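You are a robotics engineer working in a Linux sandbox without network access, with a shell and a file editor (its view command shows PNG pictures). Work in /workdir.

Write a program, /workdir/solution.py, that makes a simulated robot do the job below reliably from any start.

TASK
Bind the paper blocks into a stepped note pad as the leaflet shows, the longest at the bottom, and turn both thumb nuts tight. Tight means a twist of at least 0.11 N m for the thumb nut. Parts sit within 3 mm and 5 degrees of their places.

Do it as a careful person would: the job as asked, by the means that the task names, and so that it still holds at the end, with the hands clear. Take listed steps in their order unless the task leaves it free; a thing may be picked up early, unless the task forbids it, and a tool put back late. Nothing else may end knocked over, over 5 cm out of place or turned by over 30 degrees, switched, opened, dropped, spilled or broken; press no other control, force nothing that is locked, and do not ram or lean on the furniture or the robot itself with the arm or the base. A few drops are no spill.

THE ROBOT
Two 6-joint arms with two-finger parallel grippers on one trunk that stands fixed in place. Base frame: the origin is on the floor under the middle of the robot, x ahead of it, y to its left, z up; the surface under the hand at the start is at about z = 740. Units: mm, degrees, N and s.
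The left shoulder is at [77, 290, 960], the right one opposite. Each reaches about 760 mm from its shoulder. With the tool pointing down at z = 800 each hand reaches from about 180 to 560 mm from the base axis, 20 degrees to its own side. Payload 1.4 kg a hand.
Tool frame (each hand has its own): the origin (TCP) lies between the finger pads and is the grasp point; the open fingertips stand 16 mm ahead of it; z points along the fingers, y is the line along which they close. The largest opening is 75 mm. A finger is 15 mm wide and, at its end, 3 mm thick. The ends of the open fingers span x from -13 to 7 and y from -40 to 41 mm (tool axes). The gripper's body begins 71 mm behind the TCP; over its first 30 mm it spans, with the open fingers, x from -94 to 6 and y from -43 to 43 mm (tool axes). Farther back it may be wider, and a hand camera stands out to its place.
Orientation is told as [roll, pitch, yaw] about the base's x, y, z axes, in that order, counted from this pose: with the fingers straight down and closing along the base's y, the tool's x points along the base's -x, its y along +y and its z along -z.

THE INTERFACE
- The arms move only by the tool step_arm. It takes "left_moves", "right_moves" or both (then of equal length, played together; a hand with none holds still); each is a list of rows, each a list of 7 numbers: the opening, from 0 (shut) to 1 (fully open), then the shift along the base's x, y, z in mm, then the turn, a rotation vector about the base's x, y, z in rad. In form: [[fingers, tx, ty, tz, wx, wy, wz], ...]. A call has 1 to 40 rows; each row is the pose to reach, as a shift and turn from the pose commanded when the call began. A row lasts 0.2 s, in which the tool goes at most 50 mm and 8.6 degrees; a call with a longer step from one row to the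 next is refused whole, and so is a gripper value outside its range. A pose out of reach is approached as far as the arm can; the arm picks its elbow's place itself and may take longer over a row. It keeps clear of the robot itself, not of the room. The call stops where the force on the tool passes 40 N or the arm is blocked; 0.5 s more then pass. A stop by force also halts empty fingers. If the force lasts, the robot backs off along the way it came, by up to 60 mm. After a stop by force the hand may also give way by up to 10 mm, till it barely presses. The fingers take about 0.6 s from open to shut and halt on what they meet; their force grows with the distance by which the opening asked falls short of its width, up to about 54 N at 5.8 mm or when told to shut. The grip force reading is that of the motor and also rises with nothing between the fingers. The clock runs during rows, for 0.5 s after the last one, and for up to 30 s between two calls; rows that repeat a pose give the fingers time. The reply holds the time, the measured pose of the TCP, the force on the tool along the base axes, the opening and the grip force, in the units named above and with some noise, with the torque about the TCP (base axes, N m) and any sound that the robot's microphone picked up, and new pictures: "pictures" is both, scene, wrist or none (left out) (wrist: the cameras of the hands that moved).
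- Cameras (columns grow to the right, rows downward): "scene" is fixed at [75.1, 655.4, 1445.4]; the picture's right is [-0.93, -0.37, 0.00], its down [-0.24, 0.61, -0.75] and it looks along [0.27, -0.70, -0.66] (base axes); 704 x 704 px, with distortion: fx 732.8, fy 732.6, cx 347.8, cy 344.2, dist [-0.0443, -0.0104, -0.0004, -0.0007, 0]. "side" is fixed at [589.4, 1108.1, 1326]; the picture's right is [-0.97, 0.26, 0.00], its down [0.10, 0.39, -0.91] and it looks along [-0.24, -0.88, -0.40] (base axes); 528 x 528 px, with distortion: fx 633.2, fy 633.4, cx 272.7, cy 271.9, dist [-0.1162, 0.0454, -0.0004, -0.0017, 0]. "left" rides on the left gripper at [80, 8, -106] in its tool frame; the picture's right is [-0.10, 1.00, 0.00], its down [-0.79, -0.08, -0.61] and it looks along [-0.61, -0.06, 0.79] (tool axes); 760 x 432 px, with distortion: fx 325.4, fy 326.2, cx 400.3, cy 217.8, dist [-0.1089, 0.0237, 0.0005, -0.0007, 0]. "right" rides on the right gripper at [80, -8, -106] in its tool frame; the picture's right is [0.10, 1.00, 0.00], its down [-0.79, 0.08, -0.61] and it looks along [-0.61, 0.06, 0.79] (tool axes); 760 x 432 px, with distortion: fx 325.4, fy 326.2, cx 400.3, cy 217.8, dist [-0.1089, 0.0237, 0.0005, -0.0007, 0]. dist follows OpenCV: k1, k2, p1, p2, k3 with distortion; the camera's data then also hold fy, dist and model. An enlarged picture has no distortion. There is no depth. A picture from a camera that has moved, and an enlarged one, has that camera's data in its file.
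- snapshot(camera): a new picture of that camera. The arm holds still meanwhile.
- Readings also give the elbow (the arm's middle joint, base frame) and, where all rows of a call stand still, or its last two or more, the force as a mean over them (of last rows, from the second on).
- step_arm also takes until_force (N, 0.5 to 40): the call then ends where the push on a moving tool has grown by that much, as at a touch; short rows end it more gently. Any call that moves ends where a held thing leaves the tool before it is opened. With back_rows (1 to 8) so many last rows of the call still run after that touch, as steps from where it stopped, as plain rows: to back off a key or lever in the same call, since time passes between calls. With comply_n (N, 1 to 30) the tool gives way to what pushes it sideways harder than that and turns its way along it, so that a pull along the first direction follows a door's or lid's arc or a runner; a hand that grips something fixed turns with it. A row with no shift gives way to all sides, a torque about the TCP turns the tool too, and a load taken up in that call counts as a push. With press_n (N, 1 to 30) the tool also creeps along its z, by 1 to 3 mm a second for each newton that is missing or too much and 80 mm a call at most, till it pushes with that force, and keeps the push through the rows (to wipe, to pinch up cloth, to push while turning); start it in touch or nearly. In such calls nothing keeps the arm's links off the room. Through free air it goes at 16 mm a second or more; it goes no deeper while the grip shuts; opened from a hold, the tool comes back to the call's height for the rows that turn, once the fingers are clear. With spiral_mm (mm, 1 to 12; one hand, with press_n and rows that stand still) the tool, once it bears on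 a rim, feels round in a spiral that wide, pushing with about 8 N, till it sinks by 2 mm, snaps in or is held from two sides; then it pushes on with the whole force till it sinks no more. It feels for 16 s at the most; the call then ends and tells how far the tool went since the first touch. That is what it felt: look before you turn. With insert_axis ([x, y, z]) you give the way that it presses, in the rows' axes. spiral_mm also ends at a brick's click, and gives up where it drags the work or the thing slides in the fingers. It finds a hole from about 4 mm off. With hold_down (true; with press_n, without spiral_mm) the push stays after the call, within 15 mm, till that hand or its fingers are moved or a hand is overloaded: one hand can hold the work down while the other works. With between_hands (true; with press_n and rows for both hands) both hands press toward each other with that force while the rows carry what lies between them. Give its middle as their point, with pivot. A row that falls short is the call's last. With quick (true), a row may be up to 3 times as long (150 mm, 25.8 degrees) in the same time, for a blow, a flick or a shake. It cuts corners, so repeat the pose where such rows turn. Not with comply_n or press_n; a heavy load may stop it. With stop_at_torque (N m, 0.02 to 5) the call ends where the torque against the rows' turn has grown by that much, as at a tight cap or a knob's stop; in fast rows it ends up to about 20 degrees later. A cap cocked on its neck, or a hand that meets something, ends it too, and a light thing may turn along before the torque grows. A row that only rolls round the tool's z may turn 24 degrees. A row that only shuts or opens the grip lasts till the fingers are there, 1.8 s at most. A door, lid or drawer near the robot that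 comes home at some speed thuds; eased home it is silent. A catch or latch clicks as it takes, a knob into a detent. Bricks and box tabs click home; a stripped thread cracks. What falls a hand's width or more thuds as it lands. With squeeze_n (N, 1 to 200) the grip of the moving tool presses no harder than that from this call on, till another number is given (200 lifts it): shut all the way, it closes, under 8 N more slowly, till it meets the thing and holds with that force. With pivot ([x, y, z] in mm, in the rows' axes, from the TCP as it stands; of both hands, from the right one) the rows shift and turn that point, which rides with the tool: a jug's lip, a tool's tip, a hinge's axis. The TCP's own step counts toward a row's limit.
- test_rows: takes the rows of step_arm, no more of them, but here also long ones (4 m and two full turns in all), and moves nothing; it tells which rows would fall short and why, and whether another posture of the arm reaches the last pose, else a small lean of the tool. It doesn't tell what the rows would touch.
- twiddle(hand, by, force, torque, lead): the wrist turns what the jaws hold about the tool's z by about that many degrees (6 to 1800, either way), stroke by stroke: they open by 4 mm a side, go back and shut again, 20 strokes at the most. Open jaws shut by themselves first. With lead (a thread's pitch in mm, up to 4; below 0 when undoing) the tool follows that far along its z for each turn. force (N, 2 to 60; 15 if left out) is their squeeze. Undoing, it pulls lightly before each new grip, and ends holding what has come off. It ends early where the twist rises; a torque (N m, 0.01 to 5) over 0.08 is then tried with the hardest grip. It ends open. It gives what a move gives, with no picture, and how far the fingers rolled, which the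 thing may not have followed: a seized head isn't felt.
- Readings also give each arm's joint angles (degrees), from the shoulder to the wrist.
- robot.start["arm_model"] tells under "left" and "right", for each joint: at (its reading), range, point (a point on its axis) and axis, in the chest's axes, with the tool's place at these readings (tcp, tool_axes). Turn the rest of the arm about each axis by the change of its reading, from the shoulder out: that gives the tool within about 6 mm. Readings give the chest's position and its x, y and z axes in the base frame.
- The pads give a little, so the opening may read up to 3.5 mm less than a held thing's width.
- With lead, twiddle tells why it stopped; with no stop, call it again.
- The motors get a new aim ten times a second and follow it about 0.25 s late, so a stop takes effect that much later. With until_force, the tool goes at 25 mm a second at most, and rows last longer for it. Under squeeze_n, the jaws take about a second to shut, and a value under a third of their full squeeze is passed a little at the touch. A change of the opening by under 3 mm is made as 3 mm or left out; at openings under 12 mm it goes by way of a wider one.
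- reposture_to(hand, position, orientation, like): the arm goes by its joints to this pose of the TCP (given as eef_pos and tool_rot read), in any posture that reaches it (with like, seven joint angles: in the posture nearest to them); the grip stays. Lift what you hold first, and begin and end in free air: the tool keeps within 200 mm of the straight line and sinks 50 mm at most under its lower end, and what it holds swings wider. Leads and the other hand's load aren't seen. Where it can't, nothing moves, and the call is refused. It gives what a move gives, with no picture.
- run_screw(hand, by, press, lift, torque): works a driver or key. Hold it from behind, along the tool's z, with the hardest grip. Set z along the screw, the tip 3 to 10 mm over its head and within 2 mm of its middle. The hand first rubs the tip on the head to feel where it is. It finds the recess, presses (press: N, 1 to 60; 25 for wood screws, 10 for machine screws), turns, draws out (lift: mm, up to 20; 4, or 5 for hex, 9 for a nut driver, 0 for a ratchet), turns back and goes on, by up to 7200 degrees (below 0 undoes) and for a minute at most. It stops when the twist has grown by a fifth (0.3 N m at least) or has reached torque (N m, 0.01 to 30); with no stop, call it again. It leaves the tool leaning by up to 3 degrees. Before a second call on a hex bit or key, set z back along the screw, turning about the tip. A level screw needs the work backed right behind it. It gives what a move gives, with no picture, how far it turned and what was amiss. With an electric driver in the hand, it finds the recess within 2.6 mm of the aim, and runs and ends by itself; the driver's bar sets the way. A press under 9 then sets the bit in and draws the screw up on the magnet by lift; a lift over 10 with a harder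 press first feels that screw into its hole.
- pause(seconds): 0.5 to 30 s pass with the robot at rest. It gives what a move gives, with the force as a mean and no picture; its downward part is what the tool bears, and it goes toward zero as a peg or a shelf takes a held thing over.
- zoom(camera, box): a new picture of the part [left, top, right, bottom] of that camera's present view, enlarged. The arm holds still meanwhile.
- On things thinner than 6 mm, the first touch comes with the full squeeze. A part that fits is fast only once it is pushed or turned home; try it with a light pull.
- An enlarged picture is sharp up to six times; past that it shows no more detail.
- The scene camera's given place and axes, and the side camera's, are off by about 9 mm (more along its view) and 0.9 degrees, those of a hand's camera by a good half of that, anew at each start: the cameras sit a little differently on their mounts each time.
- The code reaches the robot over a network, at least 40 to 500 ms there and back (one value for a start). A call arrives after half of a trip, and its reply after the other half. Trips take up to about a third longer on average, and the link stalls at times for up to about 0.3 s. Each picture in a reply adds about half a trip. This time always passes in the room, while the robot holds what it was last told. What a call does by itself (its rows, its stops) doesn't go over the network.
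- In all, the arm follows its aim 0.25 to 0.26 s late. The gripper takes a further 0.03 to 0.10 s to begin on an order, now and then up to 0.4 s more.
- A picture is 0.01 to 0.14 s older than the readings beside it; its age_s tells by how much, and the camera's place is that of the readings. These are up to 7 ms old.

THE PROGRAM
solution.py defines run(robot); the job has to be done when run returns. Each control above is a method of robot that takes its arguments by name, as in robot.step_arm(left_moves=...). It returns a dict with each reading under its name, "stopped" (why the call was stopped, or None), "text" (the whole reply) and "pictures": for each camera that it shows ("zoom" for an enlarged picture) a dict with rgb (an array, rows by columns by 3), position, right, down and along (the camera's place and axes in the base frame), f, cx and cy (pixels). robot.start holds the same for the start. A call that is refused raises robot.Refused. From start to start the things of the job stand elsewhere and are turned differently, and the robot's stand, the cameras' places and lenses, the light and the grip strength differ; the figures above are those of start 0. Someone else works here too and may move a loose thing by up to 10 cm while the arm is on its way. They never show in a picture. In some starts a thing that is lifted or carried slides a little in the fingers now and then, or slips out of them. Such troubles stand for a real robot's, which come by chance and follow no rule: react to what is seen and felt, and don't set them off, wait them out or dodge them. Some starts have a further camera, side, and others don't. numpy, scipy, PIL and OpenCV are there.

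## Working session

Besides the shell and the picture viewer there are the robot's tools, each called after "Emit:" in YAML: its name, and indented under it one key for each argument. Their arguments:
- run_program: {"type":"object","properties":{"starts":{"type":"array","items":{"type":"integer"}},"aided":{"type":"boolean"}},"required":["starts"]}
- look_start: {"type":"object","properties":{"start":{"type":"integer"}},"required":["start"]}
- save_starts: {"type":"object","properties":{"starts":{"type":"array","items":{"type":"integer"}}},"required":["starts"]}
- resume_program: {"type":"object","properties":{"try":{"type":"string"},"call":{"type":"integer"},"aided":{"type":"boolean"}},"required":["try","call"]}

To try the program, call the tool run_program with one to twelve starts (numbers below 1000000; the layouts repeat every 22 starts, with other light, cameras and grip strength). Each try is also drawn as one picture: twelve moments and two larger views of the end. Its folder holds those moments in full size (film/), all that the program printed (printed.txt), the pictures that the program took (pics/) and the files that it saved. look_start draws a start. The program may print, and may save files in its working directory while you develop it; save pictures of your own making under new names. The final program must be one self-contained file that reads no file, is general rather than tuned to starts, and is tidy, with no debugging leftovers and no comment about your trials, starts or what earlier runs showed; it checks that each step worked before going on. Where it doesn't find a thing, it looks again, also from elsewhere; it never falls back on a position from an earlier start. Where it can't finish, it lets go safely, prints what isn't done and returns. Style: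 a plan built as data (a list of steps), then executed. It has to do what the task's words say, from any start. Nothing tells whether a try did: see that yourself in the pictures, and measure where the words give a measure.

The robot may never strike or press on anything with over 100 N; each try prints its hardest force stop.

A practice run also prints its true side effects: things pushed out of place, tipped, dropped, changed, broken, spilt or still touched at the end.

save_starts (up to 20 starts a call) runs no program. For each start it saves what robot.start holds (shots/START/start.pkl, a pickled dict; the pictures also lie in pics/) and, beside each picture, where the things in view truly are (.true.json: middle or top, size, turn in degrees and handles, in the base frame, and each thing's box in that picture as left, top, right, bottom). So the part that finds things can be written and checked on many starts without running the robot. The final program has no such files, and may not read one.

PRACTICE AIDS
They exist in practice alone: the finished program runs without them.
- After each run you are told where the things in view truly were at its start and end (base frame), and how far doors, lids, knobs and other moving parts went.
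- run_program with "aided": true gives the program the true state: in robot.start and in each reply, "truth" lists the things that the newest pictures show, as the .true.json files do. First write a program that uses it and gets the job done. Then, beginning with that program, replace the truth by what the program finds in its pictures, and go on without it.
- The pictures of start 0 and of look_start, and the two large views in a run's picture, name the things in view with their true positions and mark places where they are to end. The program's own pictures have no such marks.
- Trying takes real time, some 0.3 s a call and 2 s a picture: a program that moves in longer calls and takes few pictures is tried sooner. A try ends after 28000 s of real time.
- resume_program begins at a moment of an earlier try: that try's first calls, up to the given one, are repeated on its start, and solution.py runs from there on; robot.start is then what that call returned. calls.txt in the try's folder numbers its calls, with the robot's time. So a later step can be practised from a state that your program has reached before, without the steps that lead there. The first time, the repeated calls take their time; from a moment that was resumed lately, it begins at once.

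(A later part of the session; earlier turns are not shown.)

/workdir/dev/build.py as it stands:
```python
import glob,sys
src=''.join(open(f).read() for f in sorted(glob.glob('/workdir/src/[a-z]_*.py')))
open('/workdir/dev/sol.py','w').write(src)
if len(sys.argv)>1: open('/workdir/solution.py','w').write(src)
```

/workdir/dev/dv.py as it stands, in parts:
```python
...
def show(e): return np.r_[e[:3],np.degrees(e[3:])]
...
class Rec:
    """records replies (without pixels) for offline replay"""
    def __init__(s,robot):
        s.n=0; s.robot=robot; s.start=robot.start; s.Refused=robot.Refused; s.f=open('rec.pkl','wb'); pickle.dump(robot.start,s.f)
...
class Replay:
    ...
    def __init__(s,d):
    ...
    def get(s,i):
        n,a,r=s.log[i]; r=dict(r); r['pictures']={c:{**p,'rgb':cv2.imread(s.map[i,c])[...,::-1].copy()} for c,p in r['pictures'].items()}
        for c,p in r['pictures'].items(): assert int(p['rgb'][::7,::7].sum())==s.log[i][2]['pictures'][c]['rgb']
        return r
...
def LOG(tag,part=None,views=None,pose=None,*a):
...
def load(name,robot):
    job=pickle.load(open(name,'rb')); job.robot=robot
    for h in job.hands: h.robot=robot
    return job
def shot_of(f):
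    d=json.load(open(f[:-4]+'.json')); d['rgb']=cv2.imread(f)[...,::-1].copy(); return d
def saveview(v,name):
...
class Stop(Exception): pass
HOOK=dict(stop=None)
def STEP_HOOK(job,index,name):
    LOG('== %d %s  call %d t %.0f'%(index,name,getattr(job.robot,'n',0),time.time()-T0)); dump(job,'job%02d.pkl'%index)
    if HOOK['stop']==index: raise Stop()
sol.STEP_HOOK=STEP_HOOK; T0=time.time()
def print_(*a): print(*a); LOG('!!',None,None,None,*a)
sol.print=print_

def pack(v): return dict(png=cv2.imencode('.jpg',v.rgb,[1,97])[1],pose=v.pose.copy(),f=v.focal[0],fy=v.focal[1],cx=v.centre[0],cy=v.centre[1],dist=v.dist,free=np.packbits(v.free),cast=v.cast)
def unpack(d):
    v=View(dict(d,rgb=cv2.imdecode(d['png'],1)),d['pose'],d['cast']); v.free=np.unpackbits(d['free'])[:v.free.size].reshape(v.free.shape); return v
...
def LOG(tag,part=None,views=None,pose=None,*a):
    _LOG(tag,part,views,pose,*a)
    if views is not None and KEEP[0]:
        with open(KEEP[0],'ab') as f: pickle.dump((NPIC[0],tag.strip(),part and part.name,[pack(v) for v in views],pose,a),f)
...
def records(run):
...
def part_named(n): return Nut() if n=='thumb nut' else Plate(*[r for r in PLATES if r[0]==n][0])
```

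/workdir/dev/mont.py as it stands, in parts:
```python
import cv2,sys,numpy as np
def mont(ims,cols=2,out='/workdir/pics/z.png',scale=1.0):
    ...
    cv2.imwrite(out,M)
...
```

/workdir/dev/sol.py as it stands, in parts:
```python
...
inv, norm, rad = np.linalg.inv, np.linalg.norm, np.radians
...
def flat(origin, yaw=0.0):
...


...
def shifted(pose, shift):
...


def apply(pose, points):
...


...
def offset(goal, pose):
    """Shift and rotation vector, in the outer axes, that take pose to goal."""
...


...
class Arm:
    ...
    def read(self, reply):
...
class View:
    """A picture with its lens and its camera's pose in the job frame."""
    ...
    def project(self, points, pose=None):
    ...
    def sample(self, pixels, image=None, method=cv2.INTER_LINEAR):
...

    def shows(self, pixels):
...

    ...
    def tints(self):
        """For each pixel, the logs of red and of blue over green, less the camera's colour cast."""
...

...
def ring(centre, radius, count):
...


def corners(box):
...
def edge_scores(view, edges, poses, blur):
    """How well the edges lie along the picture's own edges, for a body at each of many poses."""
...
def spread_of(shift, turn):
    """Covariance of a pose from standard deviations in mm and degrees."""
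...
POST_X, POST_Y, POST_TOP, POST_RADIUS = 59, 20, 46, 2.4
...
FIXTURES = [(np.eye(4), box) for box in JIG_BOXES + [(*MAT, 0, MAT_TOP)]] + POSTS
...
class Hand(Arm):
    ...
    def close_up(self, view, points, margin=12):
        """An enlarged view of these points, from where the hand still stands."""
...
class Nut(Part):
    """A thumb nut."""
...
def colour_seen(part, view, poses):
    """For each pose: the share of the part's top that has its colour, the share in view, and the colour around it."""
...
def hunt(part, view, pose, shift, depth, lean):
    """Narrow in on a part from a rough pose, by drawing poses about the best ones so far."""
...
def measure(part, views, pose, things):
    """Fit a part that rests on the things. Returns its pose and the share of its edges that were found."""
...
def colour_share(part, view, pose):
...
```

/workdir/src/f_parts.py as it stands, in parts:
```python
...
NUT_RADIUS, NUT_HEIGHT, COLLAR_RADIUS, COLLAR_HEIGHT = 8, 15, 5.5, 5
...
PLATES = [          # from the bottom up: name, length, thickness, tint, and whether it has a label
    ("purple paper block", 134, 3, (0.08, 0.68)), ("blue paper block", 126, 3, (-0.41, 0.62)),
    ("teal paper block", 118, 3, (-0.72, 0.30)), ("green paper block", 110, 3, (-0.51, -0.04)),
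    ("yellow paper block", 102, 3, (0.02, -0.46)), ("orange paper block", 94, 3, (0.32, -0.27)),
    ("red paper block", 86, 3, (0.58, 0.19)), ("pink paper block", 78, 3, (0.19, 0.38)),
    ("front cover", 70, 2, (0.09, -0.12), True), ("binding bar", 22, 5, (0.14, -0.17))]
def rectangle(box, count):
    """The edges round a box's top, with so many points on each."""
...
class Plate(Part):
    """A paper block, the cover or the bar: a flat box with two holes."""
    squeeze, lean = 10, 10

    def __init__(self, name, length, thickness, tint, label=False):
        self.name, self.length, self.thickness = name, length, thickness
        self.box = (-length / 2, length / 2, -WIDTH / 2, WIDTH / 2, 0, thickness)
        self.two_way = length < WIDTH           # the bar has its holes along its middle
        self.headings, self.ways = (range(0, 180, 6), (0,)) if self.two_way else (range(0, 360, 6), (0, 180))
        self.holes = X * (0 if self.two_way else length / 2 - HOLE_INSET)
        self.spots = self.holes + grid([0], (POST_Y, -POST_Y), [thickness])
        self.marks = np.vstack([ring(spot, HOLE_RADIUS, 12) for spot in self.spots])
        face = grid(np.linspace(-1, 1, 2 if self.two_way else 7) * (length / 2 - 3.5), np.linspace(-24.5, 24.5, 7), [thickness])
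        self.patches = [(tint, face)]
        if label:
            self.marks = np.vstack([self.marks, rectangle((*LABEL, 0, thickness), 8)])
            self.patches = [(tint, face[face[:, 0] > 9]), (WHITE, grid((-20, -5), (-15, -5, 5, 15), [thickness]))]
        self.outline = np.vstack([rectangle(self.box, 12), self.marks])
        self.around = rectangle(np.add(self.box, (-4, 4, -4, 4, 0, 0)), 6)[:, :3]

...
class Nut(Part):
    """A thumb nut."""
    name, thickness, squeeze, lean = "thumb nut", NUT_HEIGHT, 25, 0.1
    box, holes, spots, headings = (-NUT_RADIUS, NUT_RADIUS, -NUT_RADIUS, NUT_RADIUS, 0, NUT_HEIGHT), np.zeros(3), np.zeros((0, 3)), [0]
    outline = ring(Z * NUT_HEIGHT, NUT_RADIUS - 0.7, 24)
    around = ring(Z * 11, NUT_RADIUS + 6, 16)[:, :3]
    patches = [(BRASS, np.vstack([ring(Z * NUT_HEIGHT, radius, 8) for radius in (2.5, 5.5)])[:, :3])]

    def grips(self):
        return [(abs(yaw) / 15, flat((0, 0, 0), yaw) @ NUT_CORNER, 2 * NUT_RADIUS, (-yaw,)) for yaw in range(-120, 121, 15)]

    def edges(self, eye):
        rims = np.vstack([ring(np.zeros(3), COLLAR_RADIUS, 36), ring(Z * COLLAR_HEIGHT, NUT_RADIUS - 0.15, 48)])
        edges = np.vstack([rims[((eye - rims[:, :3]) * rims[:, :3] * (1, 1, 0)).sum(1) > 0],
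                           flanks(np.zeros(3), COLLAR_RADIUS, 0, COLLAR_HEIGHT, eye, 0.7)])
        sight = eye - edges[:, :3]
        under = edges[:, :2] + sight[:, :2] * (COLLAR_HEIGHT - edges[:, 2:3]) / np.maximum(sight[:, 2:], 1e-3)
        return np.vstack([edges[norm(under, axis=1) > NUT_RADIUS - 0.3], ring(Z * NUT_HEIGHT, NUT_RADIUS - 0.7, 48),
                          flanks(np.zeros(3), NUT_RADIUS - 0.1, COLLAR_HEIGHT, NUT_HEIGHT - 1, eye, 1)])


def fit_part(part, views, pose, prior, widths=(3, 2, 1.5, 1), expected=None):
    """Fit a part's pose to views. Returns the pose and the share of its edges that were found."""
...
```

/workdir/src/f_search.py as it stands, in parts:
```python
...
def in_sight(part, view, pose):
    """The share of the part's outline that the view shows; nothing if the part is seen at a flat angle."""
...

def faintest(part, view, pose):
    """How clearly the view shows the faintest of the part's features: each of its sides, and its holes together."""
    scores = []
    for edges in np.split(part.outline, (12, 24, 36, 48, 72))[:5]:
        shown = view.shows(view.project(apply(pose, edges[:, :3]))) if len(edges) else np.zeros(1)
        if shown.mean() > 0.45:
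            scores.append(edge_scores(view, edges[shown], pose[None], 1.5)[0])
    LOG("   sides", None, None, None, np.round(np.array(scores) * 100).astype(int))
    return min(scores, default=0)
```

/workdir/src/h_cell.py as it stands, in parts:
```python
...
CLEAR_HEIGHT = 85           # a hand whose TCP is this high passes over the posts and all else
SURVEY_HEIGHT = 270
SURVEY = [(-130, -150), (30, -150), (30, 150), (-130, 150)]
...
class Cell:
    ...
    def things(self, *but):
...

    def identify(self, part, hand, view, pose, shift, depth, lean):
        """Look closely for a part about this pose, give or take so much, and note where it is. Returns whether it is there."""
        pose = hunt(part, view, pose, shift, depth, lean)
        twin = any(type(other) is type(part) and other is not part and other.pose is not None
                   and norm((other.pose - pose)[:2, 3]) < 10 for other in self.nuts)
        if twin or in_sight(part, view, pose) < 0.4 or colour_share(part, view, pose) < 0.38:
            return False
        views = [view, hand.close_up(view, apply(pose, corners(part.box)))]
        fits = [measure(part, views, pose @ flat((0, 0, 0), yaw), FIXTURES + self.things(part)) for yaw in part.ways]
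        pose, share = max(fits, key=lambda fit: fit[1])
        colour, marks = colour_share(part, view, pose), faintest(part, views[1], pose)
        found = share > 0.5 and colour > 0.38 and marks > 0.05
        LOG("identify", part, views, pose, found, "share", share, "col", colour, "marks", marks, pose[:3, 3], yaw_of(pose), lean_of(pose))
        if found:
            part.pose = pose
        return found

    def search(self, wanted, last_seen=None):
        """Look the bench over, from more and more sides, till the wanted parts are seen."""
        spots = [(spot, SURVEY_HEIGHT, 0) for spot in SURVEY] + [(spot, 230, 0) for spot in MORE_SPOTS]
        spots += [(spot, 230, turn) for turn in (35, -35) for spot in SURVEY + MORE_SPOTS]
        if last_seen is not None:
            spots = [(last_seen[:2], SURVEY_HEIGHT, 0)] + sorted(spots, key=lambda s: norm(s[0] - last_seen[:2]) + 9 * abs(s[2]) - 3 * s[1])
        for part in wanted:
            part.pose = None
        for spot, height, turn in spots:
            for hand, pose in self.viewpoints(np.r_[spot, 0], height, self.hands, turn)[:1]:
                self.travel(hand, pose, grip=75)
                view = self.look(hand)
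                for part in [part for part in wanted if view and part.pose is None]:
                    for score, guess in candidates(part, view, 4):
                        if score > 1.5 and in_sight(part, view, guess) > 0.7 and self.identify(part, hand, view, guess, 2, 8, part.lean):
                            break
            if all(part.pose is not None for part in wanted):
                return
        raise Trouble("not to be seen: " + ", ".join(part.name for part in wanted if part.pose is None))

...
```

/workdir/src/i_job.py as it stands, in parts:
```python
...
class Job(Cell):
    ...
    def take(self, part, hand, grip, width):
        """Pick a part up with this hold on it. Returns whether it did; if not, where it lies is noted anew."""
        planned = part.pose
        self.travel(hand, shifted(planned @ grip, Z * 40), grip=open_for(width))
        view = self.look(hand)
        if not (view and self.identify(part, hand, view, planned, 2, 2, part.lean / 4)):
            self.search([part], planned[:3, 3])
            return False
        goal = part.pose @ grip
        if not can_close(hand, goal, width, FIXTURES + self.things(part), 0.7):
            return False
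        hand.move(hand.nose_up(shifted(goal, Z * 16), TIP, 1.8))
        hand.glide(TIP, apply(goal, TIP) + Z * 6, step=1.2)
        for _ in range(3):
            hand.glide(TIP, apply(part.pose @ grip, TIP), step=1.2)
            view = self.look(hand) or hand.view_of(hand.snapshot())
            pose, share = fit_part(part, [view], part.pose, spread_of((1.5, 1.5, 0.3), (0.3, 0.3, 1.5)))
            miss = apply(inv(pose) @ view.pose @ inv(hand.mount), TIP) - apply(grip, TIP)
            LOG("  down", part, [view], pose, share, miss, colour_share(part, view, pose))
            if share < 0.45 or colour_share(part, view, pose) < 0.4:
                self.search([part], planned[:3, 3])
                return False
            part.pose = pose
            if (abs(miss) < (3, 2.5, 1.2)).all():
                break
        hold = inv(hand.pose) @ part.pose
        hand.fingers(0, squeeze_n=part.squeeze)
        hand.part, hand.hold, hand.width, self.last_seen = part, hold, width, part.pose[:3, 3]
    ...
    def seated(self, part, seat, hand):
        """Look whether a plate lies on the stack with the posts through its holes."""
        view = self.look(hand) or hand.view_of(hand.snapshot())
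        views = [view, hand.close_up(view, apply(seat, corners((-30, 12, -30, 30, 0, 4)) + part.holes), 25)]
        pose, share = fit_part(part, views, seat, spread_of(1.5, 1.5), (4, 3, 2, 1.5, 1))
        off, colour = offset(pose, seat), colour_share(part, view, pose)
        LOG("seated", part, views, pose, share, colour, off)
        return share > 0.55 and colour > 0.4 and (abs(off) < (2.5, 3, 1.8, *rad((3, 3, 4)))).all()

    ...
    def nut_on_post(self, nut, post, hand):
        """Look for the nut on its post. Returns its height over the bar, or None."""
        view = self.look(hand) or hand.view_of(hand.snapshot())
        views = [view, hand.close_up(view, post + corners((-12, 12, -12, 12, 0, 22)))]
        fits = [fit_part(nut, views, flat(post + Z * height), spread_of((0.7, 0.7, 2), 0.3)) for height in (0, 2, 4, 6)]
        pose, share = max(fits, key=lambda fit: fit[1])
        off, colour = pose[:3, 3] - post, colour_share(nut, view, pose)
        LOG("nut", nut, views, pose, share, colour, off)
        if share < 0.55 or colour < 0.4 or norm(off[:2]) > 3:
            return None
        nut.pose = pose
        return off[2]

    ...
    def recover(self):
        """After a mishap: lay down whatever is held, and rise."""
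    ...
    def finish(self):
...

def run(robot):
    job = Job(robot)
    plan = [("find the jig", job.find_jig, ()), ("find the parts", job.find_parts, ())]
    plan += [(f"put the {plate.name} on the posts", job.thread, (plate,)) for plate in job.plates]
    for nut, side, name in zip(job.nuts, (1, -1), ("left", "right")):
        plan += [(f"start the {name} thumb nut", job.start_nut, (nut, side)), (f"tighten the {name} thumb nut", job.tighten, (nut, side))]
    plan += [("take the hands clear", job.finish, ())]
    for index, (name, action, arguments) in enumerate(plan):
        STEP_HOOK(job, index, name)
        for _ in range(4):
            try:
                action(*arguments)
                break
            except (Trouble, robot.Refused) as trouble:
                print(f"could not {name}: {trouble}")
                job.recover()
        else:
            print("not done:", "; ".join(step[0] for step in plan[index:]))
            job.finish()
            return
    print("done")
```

```bash
cd /workdir/dev; cat > k1.py <<'E'
from dv import *
R=records('034')
for run,n,tag,name,vs,pose,a in R:
    if name and tag in('identify','seated') and pose is not None and (n<104) and (tag=='seated' or a[0]):
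        p=part_named(name); v=unpack(vs[0]); t,pts=p.patches[0]
        px=v.project(apply(pose,pts)); ok=v.shows(px)
        print(n,tag,name[:6],'cast',np.round(v.cast,2),'model',t,'seen',np.median(v.sample(px[None,ok],v.tints())[0],0),'rgb',np.median(v.sample(px[None,ok])[0],0).round(),'%.2f'%colour_share(p,v,pose))
E
python3 k1.py
```

```text
2 identify teal p cast [ 0.2  -0.29] model (-0.72, 0.3) seen [-0.74  0.31] rgb [ 82. 142. 145.] 0.92
3 identify green  cast [ 0.2  -0.29] model (-0.51, -0.04) seen [-0.52 -0.01] rgb [102. 143. 104.] 0.88
4 identify red pa cast [ 0.2  -0.29] model (0.58, 0.19) seen [0.55 0.2 ] rgb [182.  82.  73.] 0.89
7 identify bindin cast [ 0.2  -0.29] model (0.14, -0.17) seen [ 0.09 -0.09] rgb [196. 145.  98.] 0.99
8 identify thumb  cast [ 0.2  -0.29] model (0.09, -0.56) seen [ 0.04 -0.54] rgb [169. 131.  54.] 0.85
9 identify purple cast [ 0.2  -0.29] model (0.08, 0.68) seen [0.05 0.74] rgb [123.  95. 152.] 0.75
10 identify blue p cast [ 0.2  -0.29] model (-0.41, 0.62) seen [-0.43  0.65] rgb [ 71.  92. 138.] 0.84
11 identify yellow cast [ 0.2  -0.29] model (0.02, -0.46) seen [ 0.04 -0.5 ] rgb [113.  86.  36.] 0.80
14 identify pink p cast [ 0.18 -0.28] model (0.19, 0.38) seen [0.18 0.4 ] rgb [244. 167. 189.] 0.97
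15 identify orange cast [ 0.18 -0.28] model (0.32, -0.27) seen [ 0.38 -0.27] rgb [110.  60.  33.] 0.71
16 identify front  cast [ 0.18 -0.28] model (0.09, -0.12) seen [ 0.08 -0.11] rgb [190. 144.  96.] 0.88
22 identify thumb  cast [ 0.2  -0.29] model (0.09, -0.56) seen [ 0.06 -0.51] rgb [156. 119.  50.] 0.88
23 identify purple cast [ 0.18 -0.28] model (0.08, 0.68) seen [0.1  0.62] rgb [53. 39. 57.] 0.91
31 seated purple cast [ 0.18 -0.28] model (0.08, 0.68) seen [0.09 0.62] rgb [61. 45. 67.] 0.87
32 seated purple cast [ 0.18 -0.28] model (0.08, 0.68) seen [0.09 0.67] rgb [54. 40. 58.] 0.81
33 identify blue p cast [ 0.2  -0.29] model (-0.41, 0.62) seen [-0.44  0.65] rgb [ 77. 105. 154.] 0.83
39 seated blue p cast [ 0.2  -0.29] model (-0.41, 0.62) seen [-0.43  0.64] rgb [ 75. 104. 159.] 0.83
40 identify teal p cast [ 0.2  -0.29] model (-0.72, 0.3) seen [-0.71  0.29] rgb [45. 85. 85.] 0.86
45 seated teal p cast [ 0.2  -0.29] model (-0.72, 0.3) seen [-0.71  0.3 ] rgb [46. 78. 78.] 0.82
46 identify green  cast [ 0.18 -0.28] model (-0.51, -0.04) seen [-0.43 -0.09] rgb [52. 69. 45.] 0.62
53 seated green  cast [ 0.18 -0.28] model (-0.51, -0.04) seen [-0.43 -0.1 ] rgb [50. 64. 41.] 0.58
54 identify yellow cast [ 0.2  -0.29] model (0.02, -0.46) seen [-0.05 -0.43] rgb [216. 184.  87.] 0.80
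59 seated yellow cast [ 0.2  -0.29] model (0.02, -0.46) seen [-0.03 -0.43] rgb [207. 172.  80.] 0.80
60 identify orange cast [ 0.18 -0.28] model (0.32, -0.27) seen [ 0.38 -0.28] rgb [102.  55.  29.] 0.66
65 seated orange cast [ 0.18 -0.28] model (0.32, -0.27) seen [ 0.39 -0.26] rgb [98. 52. 28.] 0.64
66 identify red pa cast [ 0.2  -0.29] model (0.58, 0.19) seen [0.57 0.14] rgb [97. 41. 34.] 0.76
71 seated red pa cast [ 0.2  -0.29] model (0.58, 0.19) seen [0.56 0.15] rgb [106.  44.  37.] 0.77
72 identify pink p cast [ 0.18 -0.28] model (0.19, 0.38) seen [0.29 0.31] rgb [122.  73.  76.] 0.41
81 seated pink p cast [ 0.18 -0.28] model (0.19, 0.38) seen [0.28 0.31] rgb [100.  60.  62.] 0.40
82 seated pink p cast [ 0.18 -0.28] model (0.19, 0.38) seen [0.29 0.32] rgb [109.  66.  68.] 0.42
83 identify pink p cast [ 0.18 -0.28] model (0.19, 0.38) seen [0.19 0.4 ] rgb [248. 168. 191.] 0.92
84 identify pink p cast [ 0.18 -0.28] model (0.19, 0.38) seen [0.28 0.31] rgb [98. 59. 60.] 0.40
89 seated pink p cast [ 0.18 -0.28] model (0.19, 0.38) seen [0.28 0.31] rgb [106.  64.  66.] 0.39
90 seated pink p cast [ 0.18 -0.28] model (0.19, 0.38) seen [0.29 0.31] rgb [111.  67.  68.] 0.42
91 identify front  cast [ 0.18 -0.28] model (0.09, -0.12) seen [ 0.14 -0.17] rgb [90. 63. 38.] 0.54
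96 seated front  cast [ 0.18 -0.28] model (0.09, -0.12) seen [ 0.14 -0.14] rgb [81. 57. 35.] 0.62
97 identify bindin cast [ 0.2  -0.29] model (0.14, -0.17) seen [ 0.19 -0.18] rgb [93. 61. 36.] 0.74
102 seated bindin cast [ 0.2  -0.29] model (0.14, -0.17) seen [ 0.18 -0.18] rgb [91. 60. 35.] 0.72
```

```bash
cd /workdir/dev; cat > k2.py <<'E'
from dv import *
R=[r for r in records('034') if r[3]=='thumb nut']
def shrink(v,k):
    if k>=1: return v
    d=dict(rgb=cv2.resize(v.rgb,None,fx=k,fy=k,interpolation=cv2.INTER_AREA),f=v.focal[0]*k,fy=v.focal[1]*k,cx=(v.centre[0]+.5)*k-.5,cy=(v.centre[1]+.5)*k-.5,dist=v.dist)
    w=View(d,v.pose,v.cast); w.free&=cv2.resize(v.free,w.free.shape[::-1],interpolation=cv2.INTER_NEAREST); return w
nut=Nut()
for run,n,tag,name,vs,pose,a in R[:26]:
    v,c=map(unpack,vs); dist=norm(c.pose[:3,3]-pose[:3,3]); res=dist/c.focal[0]
    out='%d d%.0f res %.2f/%.2f'%(n,dist,dist/v.focal[0],res)
    for want in (0.15,0.22,0.3,0.4,None):
        views=[v]+([shrink(c,res/want)] if want else [])
        p0=hunt(nut,v,pose,2,8,0.1)
        p,s=measure(nut,views,p0,FIXTURES)
        out+=' | %.2f %s'%(s,np.round(p[:2,3],1))
    like,free,ar=np.ravel(colour_seen(nut,v,p[None]))
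    print(out,'%.2f %.2f'%(like,ar))
E
python3 k2.py
```

```text
8 d331 res 1.02/0.21 | 0.59 [-178.4   38.8] | 0.61 [-178.4   38.8] | 0.62 [-178.2   38.8] | 0.66 [-178.1   38.8] | 0.76 [-178.2   38.4] 0.89 0.01
17 d292 res 0.90/0.17 | 0.64 [-177.2   38.8] | 0.65 [-177.4   38.8] | 0.67 [-177.6   38.6] | 0.73 [-177.6   38.6] | 0.77 [-177.8   38.8] 0.97 0.00
18 d345 res 1.06/0.22 | 0.68 [-191.8  -65.6] | 0.67 [-191.7  -65.6] | 0.70 [-191.9  -65.7] | 0.72 [-191.9  -65.8] | 0.83 [-192.2  -65.9] 0.89 0.02
19 d241 res 0.74/0.15 | 0.53 [-191.9  -66.2] | 0.59 [-191.9  -66.2] | 0.62 [-191.8  -66.2] | 0.68 [-191.8  -66.2] | 0.73 [-191.9  -66.5] 0.87 0.00
20 d314 res 0.96/0.18 | 0.28 [-174.7   19.7] | 0.29 [-174.7   19.6] | 0.32 [-174.7   19.6] | 0.33 [-174.8   19.6] | 0.36 [-176.    23.2] 0.42 0.15
21 d254 res 0.78/0.15 | 0.30 [  -2.  -289.5] | 0.34 [  -2.1 -289.5] | 0.34 [  -2.2 -289.5] | 0.37 [  -2.3 -289.4] | 0.41 [  -2.6 -289.8] 0.77 0.42
22 d348 res 1.07/0.20 | 0.64 [-192.4  -64.6] | 0.61 [-192.3  -64.6] | 0.64 [-192.3  -64.6] | 0.74 [-192.3  -64.6] | 0.79 [-192.3  -65.6] 0.95 0.06
103 d177 res 0.54/0.10 | 0.40 [-177.7   37.6] | 0.60 [-175.8   37.4] | 0.65 [-175.9   37.4] | 0.70 [-177.    37.5] | 0.70 [-176.5   37.4] 0.87 0.05
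104 d302 res 0.93/0.17 | 0.65 [-191.3  -65.9] | 0.67 [-191.3  -65.9] | 0.68 [-191.4  -66.2] | 0.74 [-191.3  -66.2] | 0.83 [-191.6  -66.2] 0.87 0.00
105 d288 res 0.88/0.15 | 0.62 [-177.2   38.1] | 0.62 [-177.1   38. ] | 0.68 [-176.9   38. ] | 0.75 [-176.9   37.9] | 0.78 [-177.5   37.8] 0.65 0.00
106 d294 res 0.90/0.18 | 0.64 [-177.5   38.8] | 0.66 [-177.6   38.7] | 0.66 [-177.7   38.7] | 0.72 [-177.8   38.7] | 0.80 [-178.   39.] 0.97 0.00
107 d326 res 1.00/0.21 | 0.66 [-191.6  -65.7] | 0.63 [-191.6  -65.8] | 0.64 [-191.9  -65.9] | 0.71 [-192.   -65.9] | 0.83 [-192.2  -65.8] 0.85 0.01
108 d239 res 0.74/0.14 | 0.58 [-178.3   38.9] | 0.62 [-178.3   39. ] | 0.59 [-178.1   39. ] | 0.70 [-178.2   39. ] | 0.73 [-178.3   38.6] 0.96 0.00
109 d177 res 0.54/0.10 | 0.45 [-176.9   39. ] | 0.64 [-175.    38.9] | 0.67 [-175.1   38.9] | 0.72 [-176.2   38.9] | 0.73 [-176.6   38.9] 0.90 0.04
110 d301 res 0.92/0.17 | 0.60 [-191.6  -64.9] | 0.69 [-191.1  -65.3] | 0.70 [-191.4  -65.7] | 0.75 [-191.4  -65.7] | 0.85 [-191.6  -65.8] 0.93 0.00
111 d288 res 0.88/0.15 | 0.62 [-177.2   38.4] | 0.64 [-177.2   38.4] | 0.68 [-176.8   38.4] | 0.75 [-176.8   38.4] | 0.79 [-177.4   38.1] 0.62 0.00
112 d297 res 0.91/0.18 | 0.61 [-178.3   39.1] | 0.68 [-178.5   38.9] | 0.68 [-178.4   39. ] | 0.73 [-178.4   39. ] | 0.77 [-178.6   39.3] 0.95 0.00
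113 d239 res 0.73/0.14 | 0.56 [-177.6   38.4] | 0.63 [-177.5   38.5] | 0.68 [-177.4   38.5] | 0.73 [-177.4   38.5] | 0.73 [-177.7   38.3] 0.97 0.00
114 d172 res 0.53/0.10 | 0.38 [-176.5   38.3] | 0.47 [-176.1   37.3] | 0.30 [-174.7   37.7] | 0.52 [-176.    37.1] | 0.71 [-176.1   36.9] 0.90 0.04
115 d301 res 0.92/0.17 | 0.64 [-191.7  -65. ] | 0.68 [-191.4  -65.8] | 0.71 [-191.5  -66. ] | 0.72 [-191.4  -66. ] | 0.83 [-191.8  -65.9] 0.91 0.00
116 d287 res 0.88/0.15 | 0.64 [-177.1   38.1] | 0.64 [-177.    38.1] | 0.68 [-176.7   38. ] | 0.77 [-176.7   38. ] | 0.79 [-176.9   37.6] 0.66 0.00
117 d296 res 0.91/0.18 | 0.61 [-177.2   38.7] | 0.64 [-177.4   38.6] | 0.69 [-177.5   38.5] | 0.74 [-177.5   38.4] | 0.82 [-177.9   38.7] 0.97 0.00
118 d348 res 1.07/0.22 | 0.64 [-191.3  -65.8] | 0.64 [-191.3  -65.8] | 0.66 [-191.7  -66. ] | 0.70 [-191.7  -66. ] | 0.81 [-192.  -66.] 0.86 0.01
119 d238 res 0.73/0.14 | 0.55 [-177.8   38.5] | 0.61 [-177.8   38.6] | 0.58 [-177.6   38.7] | 0.66 [-177.6   38.7] | 0.71 [-177.8   38.2] 0.97 0.00
120 d173 res 0.53/0.10 | 0.41 [-178.5   37.8] | 0.63 [-176.6   37.7] | 0.66 [-176.6   37.7] | 0.70 [-176.6   37.6] | 0.71 [-176.9   37.4] 0.88 0.02
121 d304 res 0.93/0.17 | 0.57 [-191.6  -65.2] | 0.65 [-191.2  -65.9] | 0.70 [-191.3  -66.2] | 0.75 [-191.3  -66.2] | 0.82 [-191.6  -66.3] 0.92 0.00
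```

```bash
cd /workdir; python3 - <<'E'
p='src/f_search.py'; s=open(p).read()
a=s.index('def faintest'); 
s=s[:a]+'''def faintest(part, view, pose):
    """How clearly the view shows the faintest of the part's features."""
    scores = []
    for edges in part.features:
        shown = view.shows(view.project(apply(pose, edges[:, :3])))
        if shown.mean() > 0.45:
            scores.append(edge_scores(view, edges[shown], pose[None], 1.5)[0])
    LOG("   sides", None, None, None, np.round(np.array(scores) * 100).astype(int))
    return min(scores, default=0)
'''
open(p,'w').write(s)
p='src/f_parts.py'; s=open(p).read()
s=s.replace('''        self.outline = np.vstack([rectangle(self.box, 12), self.marks])
''','''        self.features = np.split(rectangle(self.box, 12), 4) + [self.marks]
        self.outline = np.vstack(self.features)
''')
s=s.replace('''    outline = ring(Z * NUT_HEIGHT, NUT_RADIUS - 0.7, 24)
''','''    outline = ring(Z * NUT_HEIGHT, NUT_RADIUS - 0.7, 24)
    features = [outline]
''')
s=s.replace('''    squeeze, lean = 10, 10
''','''    squeeze, lean, smooth = 10, 10, True
''')
s=s.replace('''    """A thumb nut."""
    name, thickness, squeeze, lean = "thumb nut", NUT_HEIGHT, 25, 0.1''','''    """A thumb nut. It is knurled, and so is best measured in pictures that are not enlarged."""
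    name, thickness, squeeze, lean, smooth = "thumb nut", NUT_HEIGHT, 25, 0.1, False''')
open(p,'w').write(s)
p='src/h_cell.py'; s=open(p).read()
s=s.replace('''    def identify(self, part, hand, view, pose, shift, depth, lean):
        """Look closely for a part about this pose, give or take so much, and note where it is. Returns whether it is there."""
        pose = hunt(part, view, pose, shift, depth, lean)
        twin = any(type(other) is type(part) and other is not part and other.pose is not None
                   and norm((other.pose - pose)[:2, 3]) < 10 for other in self.nuts)
        if twin or in_sight(part, view, pose) < 0.4 or colour_share(part, view, pose) < 0.38:
            return False
        views = [view, hand.close_up(view, apply(pose, corners(part.box)))]
        fits = [measure(part, views, pose @ flat((0, 0, 0), yaw), FIXTURES + self.things(part)) for yaw in part.ways]
        pose, share = max(fits, key=lambda fit: fit[1])
        colour, marks = colour_share(part, view, pose), faintest(part, views[1], pose)
        found = share > 0.5 and colour > 0.38 and marks > 0.05
''','''    def identify(self, part, hand, view, pose, known=False):
        """Look closely for a part about this pose and note where it is. Returns whether it is there."""
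        pose = hunt(part, view, pose, 2, *((2, part.lean / 4) if known else (8, part.lean)))
        tinted = TINTED if known else 2 * TINTED
        if in_sight(part, view, pose) < 0.4 or colour_share(part, view, pose) < tinted:
            return False
        views = [view] + ([hand.close_up(view, apply(pose, corners(part.box)))] if part.smooth else [])
        others = [other for other in self.parts if other is not part and other.name == part.name and other.pose is not None]
        fits = [measure(part, views, pose @ flat((0, 0, 0), yaw), FIXTURES + self.things(part, *others)) for yaw in part.ways]
        pose, share = max(fits, key=lambda fit: fit[1])
        colour, marks = colour_share(part, view, pose), faintest(part, views[-1], pose)
        twin = any(norm((other.pose - pose)[:2, 3]) < 10 for other in others)
        found = share > 0.52 and colour > tinted and marks > 0.05 and not twin
''')
s=s.replace("self.identify(part, hand, view, guess, 2, 8, part.lean)","self.identify(part, hand, view, guess)")
s=s.replace("SURVEY_HEIGHT = 270","TINTED = 0.17               # the least share of a part's top that shows its colour, even in the hand's shadow\nSURVEY_HEIGHT = 270")
open(p,'w').write(s)
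p='src/i_job.py'; s=open(p).read()
s=s.replace("self.identify(part, hand, view, planned, 2, 2, part.lean / 4)","self.identify(part, hand, view, planned, known=True)")
s=s.replace("colour_share(part, view, pose) < 0.4:","colour_share(part, view, pose) < TINTED:")
s=s.replace("colour > 0.4 and (abs","colour > TINTED and (abs")
s=s.replace("share < 0.55 or colour < 0.4 or","share < 0.55 or colour < TINTED or")
open(p,'w').write(s)
E
python3 dev/build.py; cd dev; cat > k3.py <<'E'
from dv import *
R=[r for r in records('034') if r[3]=='thumb nut']
nut=Nut(); sol.LOG=lambda *a:0
for run,n,tag,name,vs,pose,a in R[:26]:
    v=unpack(vs[0]); p0=hunt(nut,v,pose,2,8,0.1)
    p,s=measure(nut,[v],p0,FIXTURES); print(n,'%.2f %.2f'%(s,faintest(nut,v,p)),end=' | ')
print()
for run,n,tag,name,vs,pose,a in records('034'):
    if tag=='seated':
        p=part_named(name); views=list(map(unpack,vs)); k=[r[0] for r in PLATES].index(name)
        seat=flat(np.array([POST_X,0,8+sum(r[2] for r in PLATES[:k])])-p.holes)
        out='%d %s'%(n,name[:6])
        for dz in (0,-3,3,6):
            q,s=fit_part(p,views,shifted(seat,Z*dz),spread_of((1.5,1.5,.2),(.2,.2,1.5)),(4,3,2,1.5,1)); out+=' | %.2f %s'%(s,show(offset(q,seat))[[0,1,2,5]].round(1))
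            if dz==0: q,s=fit_part(p,views,q,spread_of(1.5,1.5)); out+=' free %.2f %s'%(s,show(offset(q,seat)).round(1))
        print(out)
E
python3 k3.py
```

```text
8 0.76 0.68 | 17 0.77 0.58 | 18 0.83 0.49 | 19 0.73 0.54 | 20 0.36 0.38 | 21 0.41 0.44 | 22 0.79 0.51 | 103 0.70 0.61 | 104 0.83 0.48 | 105 0.78 0.56 | 106 0.80 0.61 | 107 0.83 0.53 | 108 0.73 0.76 | 109 0.73 0.57 | 110 0.85 0.47 | 111 0.79 0.63 | 112 0.77 0.58 | 113 0.73 0.77 | 114 0.71 0.63 | 115 0.83 0.48 | 116 0.79 0.54 | 117 0.82 0.57 | 118 0.81 0.51 | 119 0.71 0.78 | 120 0.71 0.56 | 121 0.82 0.46 | 
31 purple | 0.79 [ 0.4  0.9  0.3 -0.1] free 0.79 [ 0.2  0.9  0.4  0.  -0.3 -0.1] | 0.49 [ 1.8  0.3 -2.3 -0.3] | 0.66 [-3.   0.6  3.1 -0.1] | 0.59 [-2.7  1.3  6.3 -0.1]
32 purple | 0.80 [ 0.6  1.4  0.3 -0.2] free 0.82 [-0.1  1.4  0.5 -0.1 -0.7 -0.2] | 0.54 [ 3.4  1.  -2.5 -0.2] | 0.73 [-2.   1.8  3.1 -0.3] | 0.59 [-1.9  0.4  6.2 -0.1]
39 blue p | 0.79 [-0.3 -0.3 -0.2  0.1] free 0.79 [-0.3 -0.3 -0.3 -0.2 -0.   0.1] | 0.63 [ 1.3 -0.3 -1.9  0.1] | 0.64 [ 0.5 -1.3  2.8  0.1] | 0.45 [ 1.9 -1.1  5.9  0.4]
45 teal p | 0.80 [-0.6 -0.5 -0.1  0. ] free 0.80 [-0.5 -0.5 -0.2 -0.2 -0.4  0. ] | 0.62 [ 0.8 -0.2 -1.9  0.2] | 0.62 [-2.4 -0.9  2.4 -0.3] | 0.47 [-3.9 -0.5  6.1  0.7]
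53 green  | 0.80 [ 1.5 -0.5  0.4  0.2] free 0.80 [ 1.3 -0.4  0.7  0.1 -0.4  0.1] | 0.49 [ 3.  -0.2 -2.8  0.4] | 0.75 [-0.6  0.2  2.8 -0.2] | 0.56 [-1.6  0.   5.9 -0.9]
59 yellow | 0.72 [-0.7  0.1 -0.2  0.1] free 0.74 [-0.4  0.2 -0.5 -0.2 -0.4 -0.1] | 0.66 [ 0.7  0.2 -1.7 -0.1] | 0.53 [-0.5 -1.   2.9 -0. ] | 0.45 [-4.5 -0.4  5.9  1.5]
65 orange | 0.77 [ 0.3 -0.9  0.4 -0.2] free 0.76 [-0.1 -0.8  0.7 -0.1 -0.4 -0.2] | 0.39 [ 2.3 -0.6 -2.5  0.3] | 0.72 [-1.7 -0.2  2.7 -0.5] | 0.54 [-4.2 -0.6  5.6 -0.9]
71 red pa | 0.72 [-0.3 -0.4 -0.1  0.5] free 0.74 [ 0.3 -0.2 -0.7 -0.2 -0.5  0.3] | 0.66 [ 1.6  0.1 -1.9  0.2] | 0.67 [-3.4 -1.6  2.8  1.1] | 0.44 [-2.7  0.2  6.3 -0.5]
81 pink p | 0.80 [ 0.8  0.8  0.4 -0.1] free 0.80 [ 0.5  0.8  0.7  0.1 -0.3 -0.1] | 0.49 [ 3.2 -0.3 -2.7 -0.1] | 0.71 [-1.3  0.6  2.5  0.1] | 0.55 [-1.6  0.   6.3 -0.2]
82 pink p | 0.78 [ 1.4  0.4  0.4 -0.2] free 0.80 [ 1.1  0.5  0.9 -0.3 -0.2 -0.1] | 0.47 [ 1.4 -0.2 -2.5  0.7] | 0.75 [ 0.1  1.   2.4 -0.2] | 0.65 [-1.7  1.   6.2 -0. ]
89 pink p | 0.79 [ 0.6  0.8  0.4 -0. ] free 0.80 [ 0.3  0.8  0.6  0.1 -0.4 -0. ] | 0.47 [ 3.2 -0.2 -2.5  0.1] | 0.53 [ 1.   0.5  3.  -0.1] | 0.59 [-4.  -0.1  6.2 -0. ]
90 pink p | 0.80 [-0.8 -0.3  0.  -0.2] free 0.80 [-0.8 -0.3  0.1  0.  -0.  -0.2] | 0.69 [ 1.  -1.  -2.1 -0. ] | 0.66 [-2.2  0.6  2.4 -0.5] | 0.65 [-4.3  0.1  6.5 -0. ]
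96 front  | 0.72 [ 1.6 -1.2  0.3  0.2] free 0.77 [ 1.1 -1.2  0.5 -0.  -0.6  0.2] | 0.47 [ 3.5 -0.8 -2.8  0.3] | 0.74 [-1.3 -0.5  2.6 -0.3] | 0.58 [-3.9 -1.2  5.9 -0.6]
102 bindin | 0.68 [-1.3  0.7 -0.1 -1.3] free 0.71 [-1.1  0.7 -0.1 -0.   1.2 -1.1] | 0.64 [ 2.5  0.5 -2.8 -1.1] | 0.36 [ 1.   0.9  3.  -2.3] | 0.34 [-1.9  0.9  6.  -1. ]
```

```bash
cd /workdir; python3 - <<'E'
p='src/i_job.py'; s=open(p).read()
s=s.replace('''        pose, share = fit_part(part, views, seat, spread_of(1.5, 1.5), (4, 3, 2, 1.5, 1))
''','''        pose, _ = fit_part(part, views, seat, spread_of((1.5, 1.5, 0.2), (0.2, 0.2, 1.5)), (4, 3, 2, 1.5, 1))
        pose, share = fit_part(part, views, pose, spread_of(1.5, 1.5))
''')
a=s.index('def run(robot)')
s=s[:a]+'''def make_plan(job):
    """The steps of the job: what each is called, what does it, and with what."""
    plan = [("find the jig", job.find_jig, ()), ("find the parts", job.find_parts, ())]
    plan += [(f"put the {plate.name} on the posts", job.thread, (plate,)) for plate in job.plates]
    for nut, side, name in zip(job.nuts, (1, -1), ("left", "right")):
        plan += [(f"start the {name} thumb nut", job.start_nut, (nut, side)), (f"tighten the {name} thumb nut", job.tighten, (nut, side))]
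    return plan + [("take the hands clear", job.finish, ())]


def execute(job, plan):
    for index, (name, action, arguments) in enumerate(plan):
        STEP_HOOK(job, index, name)
        for _ in range(4):
            try:
                action(*arguments)
                break
            except (Trouble, job.robot.Refused) as trouble:
                print(f"could not {name}: {trouble}")
                job.recover()
        else:
            print("not done:", "; ".join(step[0] for step in plan[index:]))
            job.finish()
            return
    print("done")


def run(robot):
    job = Job(robot)
    execute(job, make_plan(job))
'''
open(p,'w').write(s)
p='dev/dv.py'; s=open(p).read()
s=s.replace('''    for h in job.hands: h.robot=robot
    return job
''','''    for h in job.hands: h.robot=robot
    for p,row in zip(job.plates,PLATES): p.__init__(*row)
    return job
''')
s=s.replace('''def STEP_HOOK(job,index,name):
''','''def STEP_HOOK(job,index,name):
    index+=HOOK.get('first',0)
''')
s=s.replace('''def print_(*a): print(*a); LOG('!!',None,None,None,*a)
''','''def print_(*a):
    print(*a); LOG('!!',None,None,None,*a); HOOK['n']=HOOK.get('n',0)+1
    if HOOK['n']>=HOOK.get('most',99): raise Stop()
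''')
s+='''
def resume(robot,run,index,stop=None,most=99):
    d=glob.glob(f'/workdir/runs/{run}*')[0]; rb=Rec(robot); job=load(d+'/job%02d.pkl'%index,rb)
    HOOK.update(first=index,stop=stop,most=most)
    try: execute(job,make_plan(job)[index:])
    except Stop: pass
'''
open(p,'w').write(s)
E
python3 dev/build.py; cat > solution.py <<'E'
import sys; sys.path.insert(0,'/workdir/dev')
from dv import *
def run(robot): resume(robot,'034',12,most=2)
E
sed -n 424,430p runs/034_start1/calls.txt | cut -c1-150
```

```text
424 669.4 s step_arm
425 669.6 s snapshot
426 670.0 s zoom
427 676.5 s step_arm
428 679.6 s step_arm
429 679.8 s snapshot
430 680.4 s zoom
```

Emit:
resume_program:
  try: "runs/034_start1"
  call: 426

```text
start 1: the program crashed; ended at 953 s after 127 calls; force stops 0; side effects: none; picture: runs/035_start1/film.png
truly, at the start (base frame, mm): purple paper block middle [522.0, 113.0, 755.0], turned -89.0 degrees; blue paper block middle [526.0, -175.0, 755.0], turned -91.0 degrees; teal paper block middle [530.0, -95.0, 755.0], turned -89.0 degrees; green paper block middle [534.0, 196.0, 755.0], turned -91.0 degrees; yellow paper block middle [538.0, -259.0, 755.0], turned -89.0 degrees; orange paper block middle [385.0, 115.0, 755.0], turned -91.0 degrees; red paper block middle [389.0, -176.0, 755.0], turned -89.0 degrees; pink paper block middle [551.0, 287.0, 755.0], turned -91.0 degrees; front cover middle [397.0, 196.0, 755.0], turned -89.0 degrees; binding bar middle [361.0, -16.0, 742.0], turned -143.0 degrees; thumb nut middle [315.0, 48.0, 747.0], turned -88.0 degrees; thumb nut middle [301.0, -56.0, 747.0], turned -61.0 degrees; green tape roll middle [455.0, 400.0, 747.0], turned -90.0 degrees; back board middle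 [493.0, 10.0, 763.0], turned -90.0 degrees; blue tape roll middle [390.0, 475.0, 747.0], turned -90.0 degrees; red tape roll middle [552.0, 400.0, 747.0], turned -90.0 degrees
truly, at the end (base frame, mm): purple paper block middle [495.0, 10.0, 749.0], turned -90.0 degrees; blue paper block middle [499.0, 10.0, 752.0], turned -90.0 degrees; teal paper block middle [503.0, 9.0, 755.0], turned -90.0 degrees; green paper block middle [508.0, 9.0, 758.0], turned -90.0 degrees; yellow paper block middle [511.0, 10.0, 761.0], turned -89.0 degrees; orange paper block middle [515.0, 8.0, 764.0], turned -88.0 degrees; red paper block middle [519.0, 10.0, 767.0], turned -90.0 degrees; pink paper block middle [523.0, 10.0, 770.0], turned -90.0 degrees; front cover middle [528.0, 9.0, 773.0], turned -89.0 degrees; binding bar middle [551.0, 10.0, 776.0], turned -90.0 degrees; thumb nut middle [552.0, 30.0, 790.0], turned 140.0 degrees; thumb nut middle [301.0, -56.0, 747.0], turned -61.0 degrees; back board middle [492.0, 10.0, 763.0], turned -90.0 degrees; leaflet middle [691.0, 10.0, 873.0], turned -90.0 degrees; red tape roll middle [552.0, 400.0, 747.0], turned -90.0 degrees; green tape roll middle [455.0, 400.0, 747.0], turned -90.0 degrees
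could not start the left thumb nut: the thumb nut is not made out between the fingers
Traceback (most recent call last):
  File "solution.py", line 3, in run
    def run(robot): resume(robot,'034',12,most=2)
                    ~~~~~~^^^^^^^^^^^^^^^^^^^^^^^
  File "/workdir/dev/dv.py", line 153, in resume
    try: execute(job,make_plan(job)[index:])
         ~~~~~~~^^^^^^^^^^^^^^^^^^^^^^^^^^^^
  File "/workdir/dev/sol.py", line 1503, in execute
    action(*arguments)
    ~~~~~~^^^^^^^^^^^^
  File "/workdir/dev/sol.py", line 1457, in tighten
    firm = height < 0.7
           ^^^^^^^^^^^^
TypeError: '<' not supported between instances of 'NoneType' and 'float'
```

```bash
cd /workdir/runs/035_start1; grep -v "sides" log.txt | cut -c1-190
```

```text
== 12 start the left thumb nut  call 0 t 316  
identify #1 thumb  True share 0.71 col 0.91 marks 0.59 [-177.1   37.6    0. ] 0.02 0.02
  down #2 thumb  0.71 [-5.5  3.4 43.3] 0.90
  down #3 thumb  0.72 [-5.7  7.4 41. ] 0.90
  down #4 thumb  0.72 [-6.   6.5 39.9] 0.89
grip  thumb  left 0.00 33.00 [-2.   0.   5.5]
identify #5 thumb  False share 0.77 col 0.93 marks 0.49 [-192.1  -65.8    0. ] -0.01 0.00
identify #6 thumb  True share 0.79 col 0.70 marks 0.54 [-177.8   37.8    0. ] 0.01 0.01
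identify #7 thumb  True share 0.74 col 0.89 marks 0.62 [-177.3   37.6    0.9] 0.01 0.01
  down #8 thumb  0.72 [-5.4  4.9 44.3] 0.89
  down #9 thumb  0.72 [-6.8  8.6 42.9] 0.89
  down #10 thumb  0.70 [-7.5  9.4 41.9] 0.89
grip  thumb  left 0.00 33.00 [-2.   0.   5.5]
identify #11 thumb  True share 0.78 col 0.74 marks 0.65 [-177.6   38.     0.9] 0.01 0.01
identify #12 thumb  True share 0.74 col 0.90 marks 0.61 [-176.8   37.5    0.9] 0.01 0.01
  down #13 thumb  0.74 [-2.2  6.9 45.7] 0.89
  down #14 thumb  0.78 [-3.2  9.8 45.3] 0.90
  down #15 thumb  0.68 [-3.3 12.5 46.9] 0.90
grip  thumb  left 0.00 33.00 [-2.   0.   5.5]
identify #16 thumb  False share 0.80 col 0.96 marks 0.48 [-193.  -65.    0.] -0.01 0.00
identify #17 thumb  True share 0.79 col 0.57 marks 0.60 [-178.6   38.3    0. ] 0.02 0.01
identify #18 thumb  True share 0.74 col 0.88 marks 0.61 [-176.8   39.2    0.9] 0.03 0.02
  down #19 thumb  0.77 [-7.6 -0.5 31.3] 0.89
  down #20 thumb  0.80 [0.2 2.3 6. ] 0.87
  down #21 thumb  0.82 [-0.7  4.1  2.4] 0.92
grip  thumb  left 15.20 33.00 [-2.   0.   5.5]
inspect #22 thumb  0.39 0.49 slip [  1.6  -0.   -0.9   0.  -10.5  -0.3] at [ 62.7  22.2  62.7  -0.2 -10.7 -16.6]
!!   could not start the left thumb nut: the thumb nut is not made out between the fingers
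inspect #23 thumb  0.67 0.74 slip [-0.5 -0.1  0.2  0.7  1.2  0. ] at [ -0.1  78.7  24.6   1.3   0.9 -16.4]
identify #24 thumb  True share 0.79 col 0.95 marks 0.63 [-0.1 78.9  4. ] -16.28 0.02
  down #25 thumb  0.84 [-0.9 -0.4 -0.7] 0.86
grip  thumb  left 15.20 33.00 [-2.   0.   5.5]
inspect #26 thumb  0.58 0.77 slip [-2.5  0.2  1.  -0.1  0.6 -0. ] at [ 57.7  22.2  61.1  -0.1   0.8 -16.8]
inspect #27 thumb  0.70 0.80 slip [ 0.  -0.  -0.  -0.2  0.1 -0. ] at [ 58.3  18.2  54.3  -0.8  -0.7 -16.5]
inspect #28 thumb  0.68 0.79 slip [ 0.2  0.  -0.1  0.  -0.   0. ] at [ 59.1  18.4  47.7  -0.4   0.3 -16.5]
inspect #29 thumb  0.69 0.80 slip [-0.3  0.   0.1 -0.1  0.1 -0. ] at [ 58.7  20.   54.1  -0.4  -0.6 -16.6]
inspect #30 thumb  0.69 0.79 slip [ 0.4  0.  -0.1  0.4 -0.2  0. ] at [ 58.8  20.9  45.1   0.6   0.5 -16.6]
nut #31 thumb  0.65 0.86 [ 0.2 -0.5  5.7]
== 13 tighten the left thumb nut  call 101 t 473  
nut #32 thumb  0.64 0.82 [-0.2 -0.1  6.3]
nut #33 thumb  0.73 0.62 [0.3 0.4 6. ]
stroke   0 6.03 False 15.20 0.46 0.05 [-0.2 -0.2  0.2] None
stroke   1 5.78 False 15.20 0.62 0.07 [ 0.3 -0.3  0.3] None
stroke   2 5.54 False 15.40 0.49 0.06 [ 0.1 -1.8  0.9] None
stroke   3 5.29 False 15.20 0.66 0.06 [ 0.3 -1.3  1. ] None
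nut #34 thumb  0.76 0.17 [-0.4  0.7  5.6]
```

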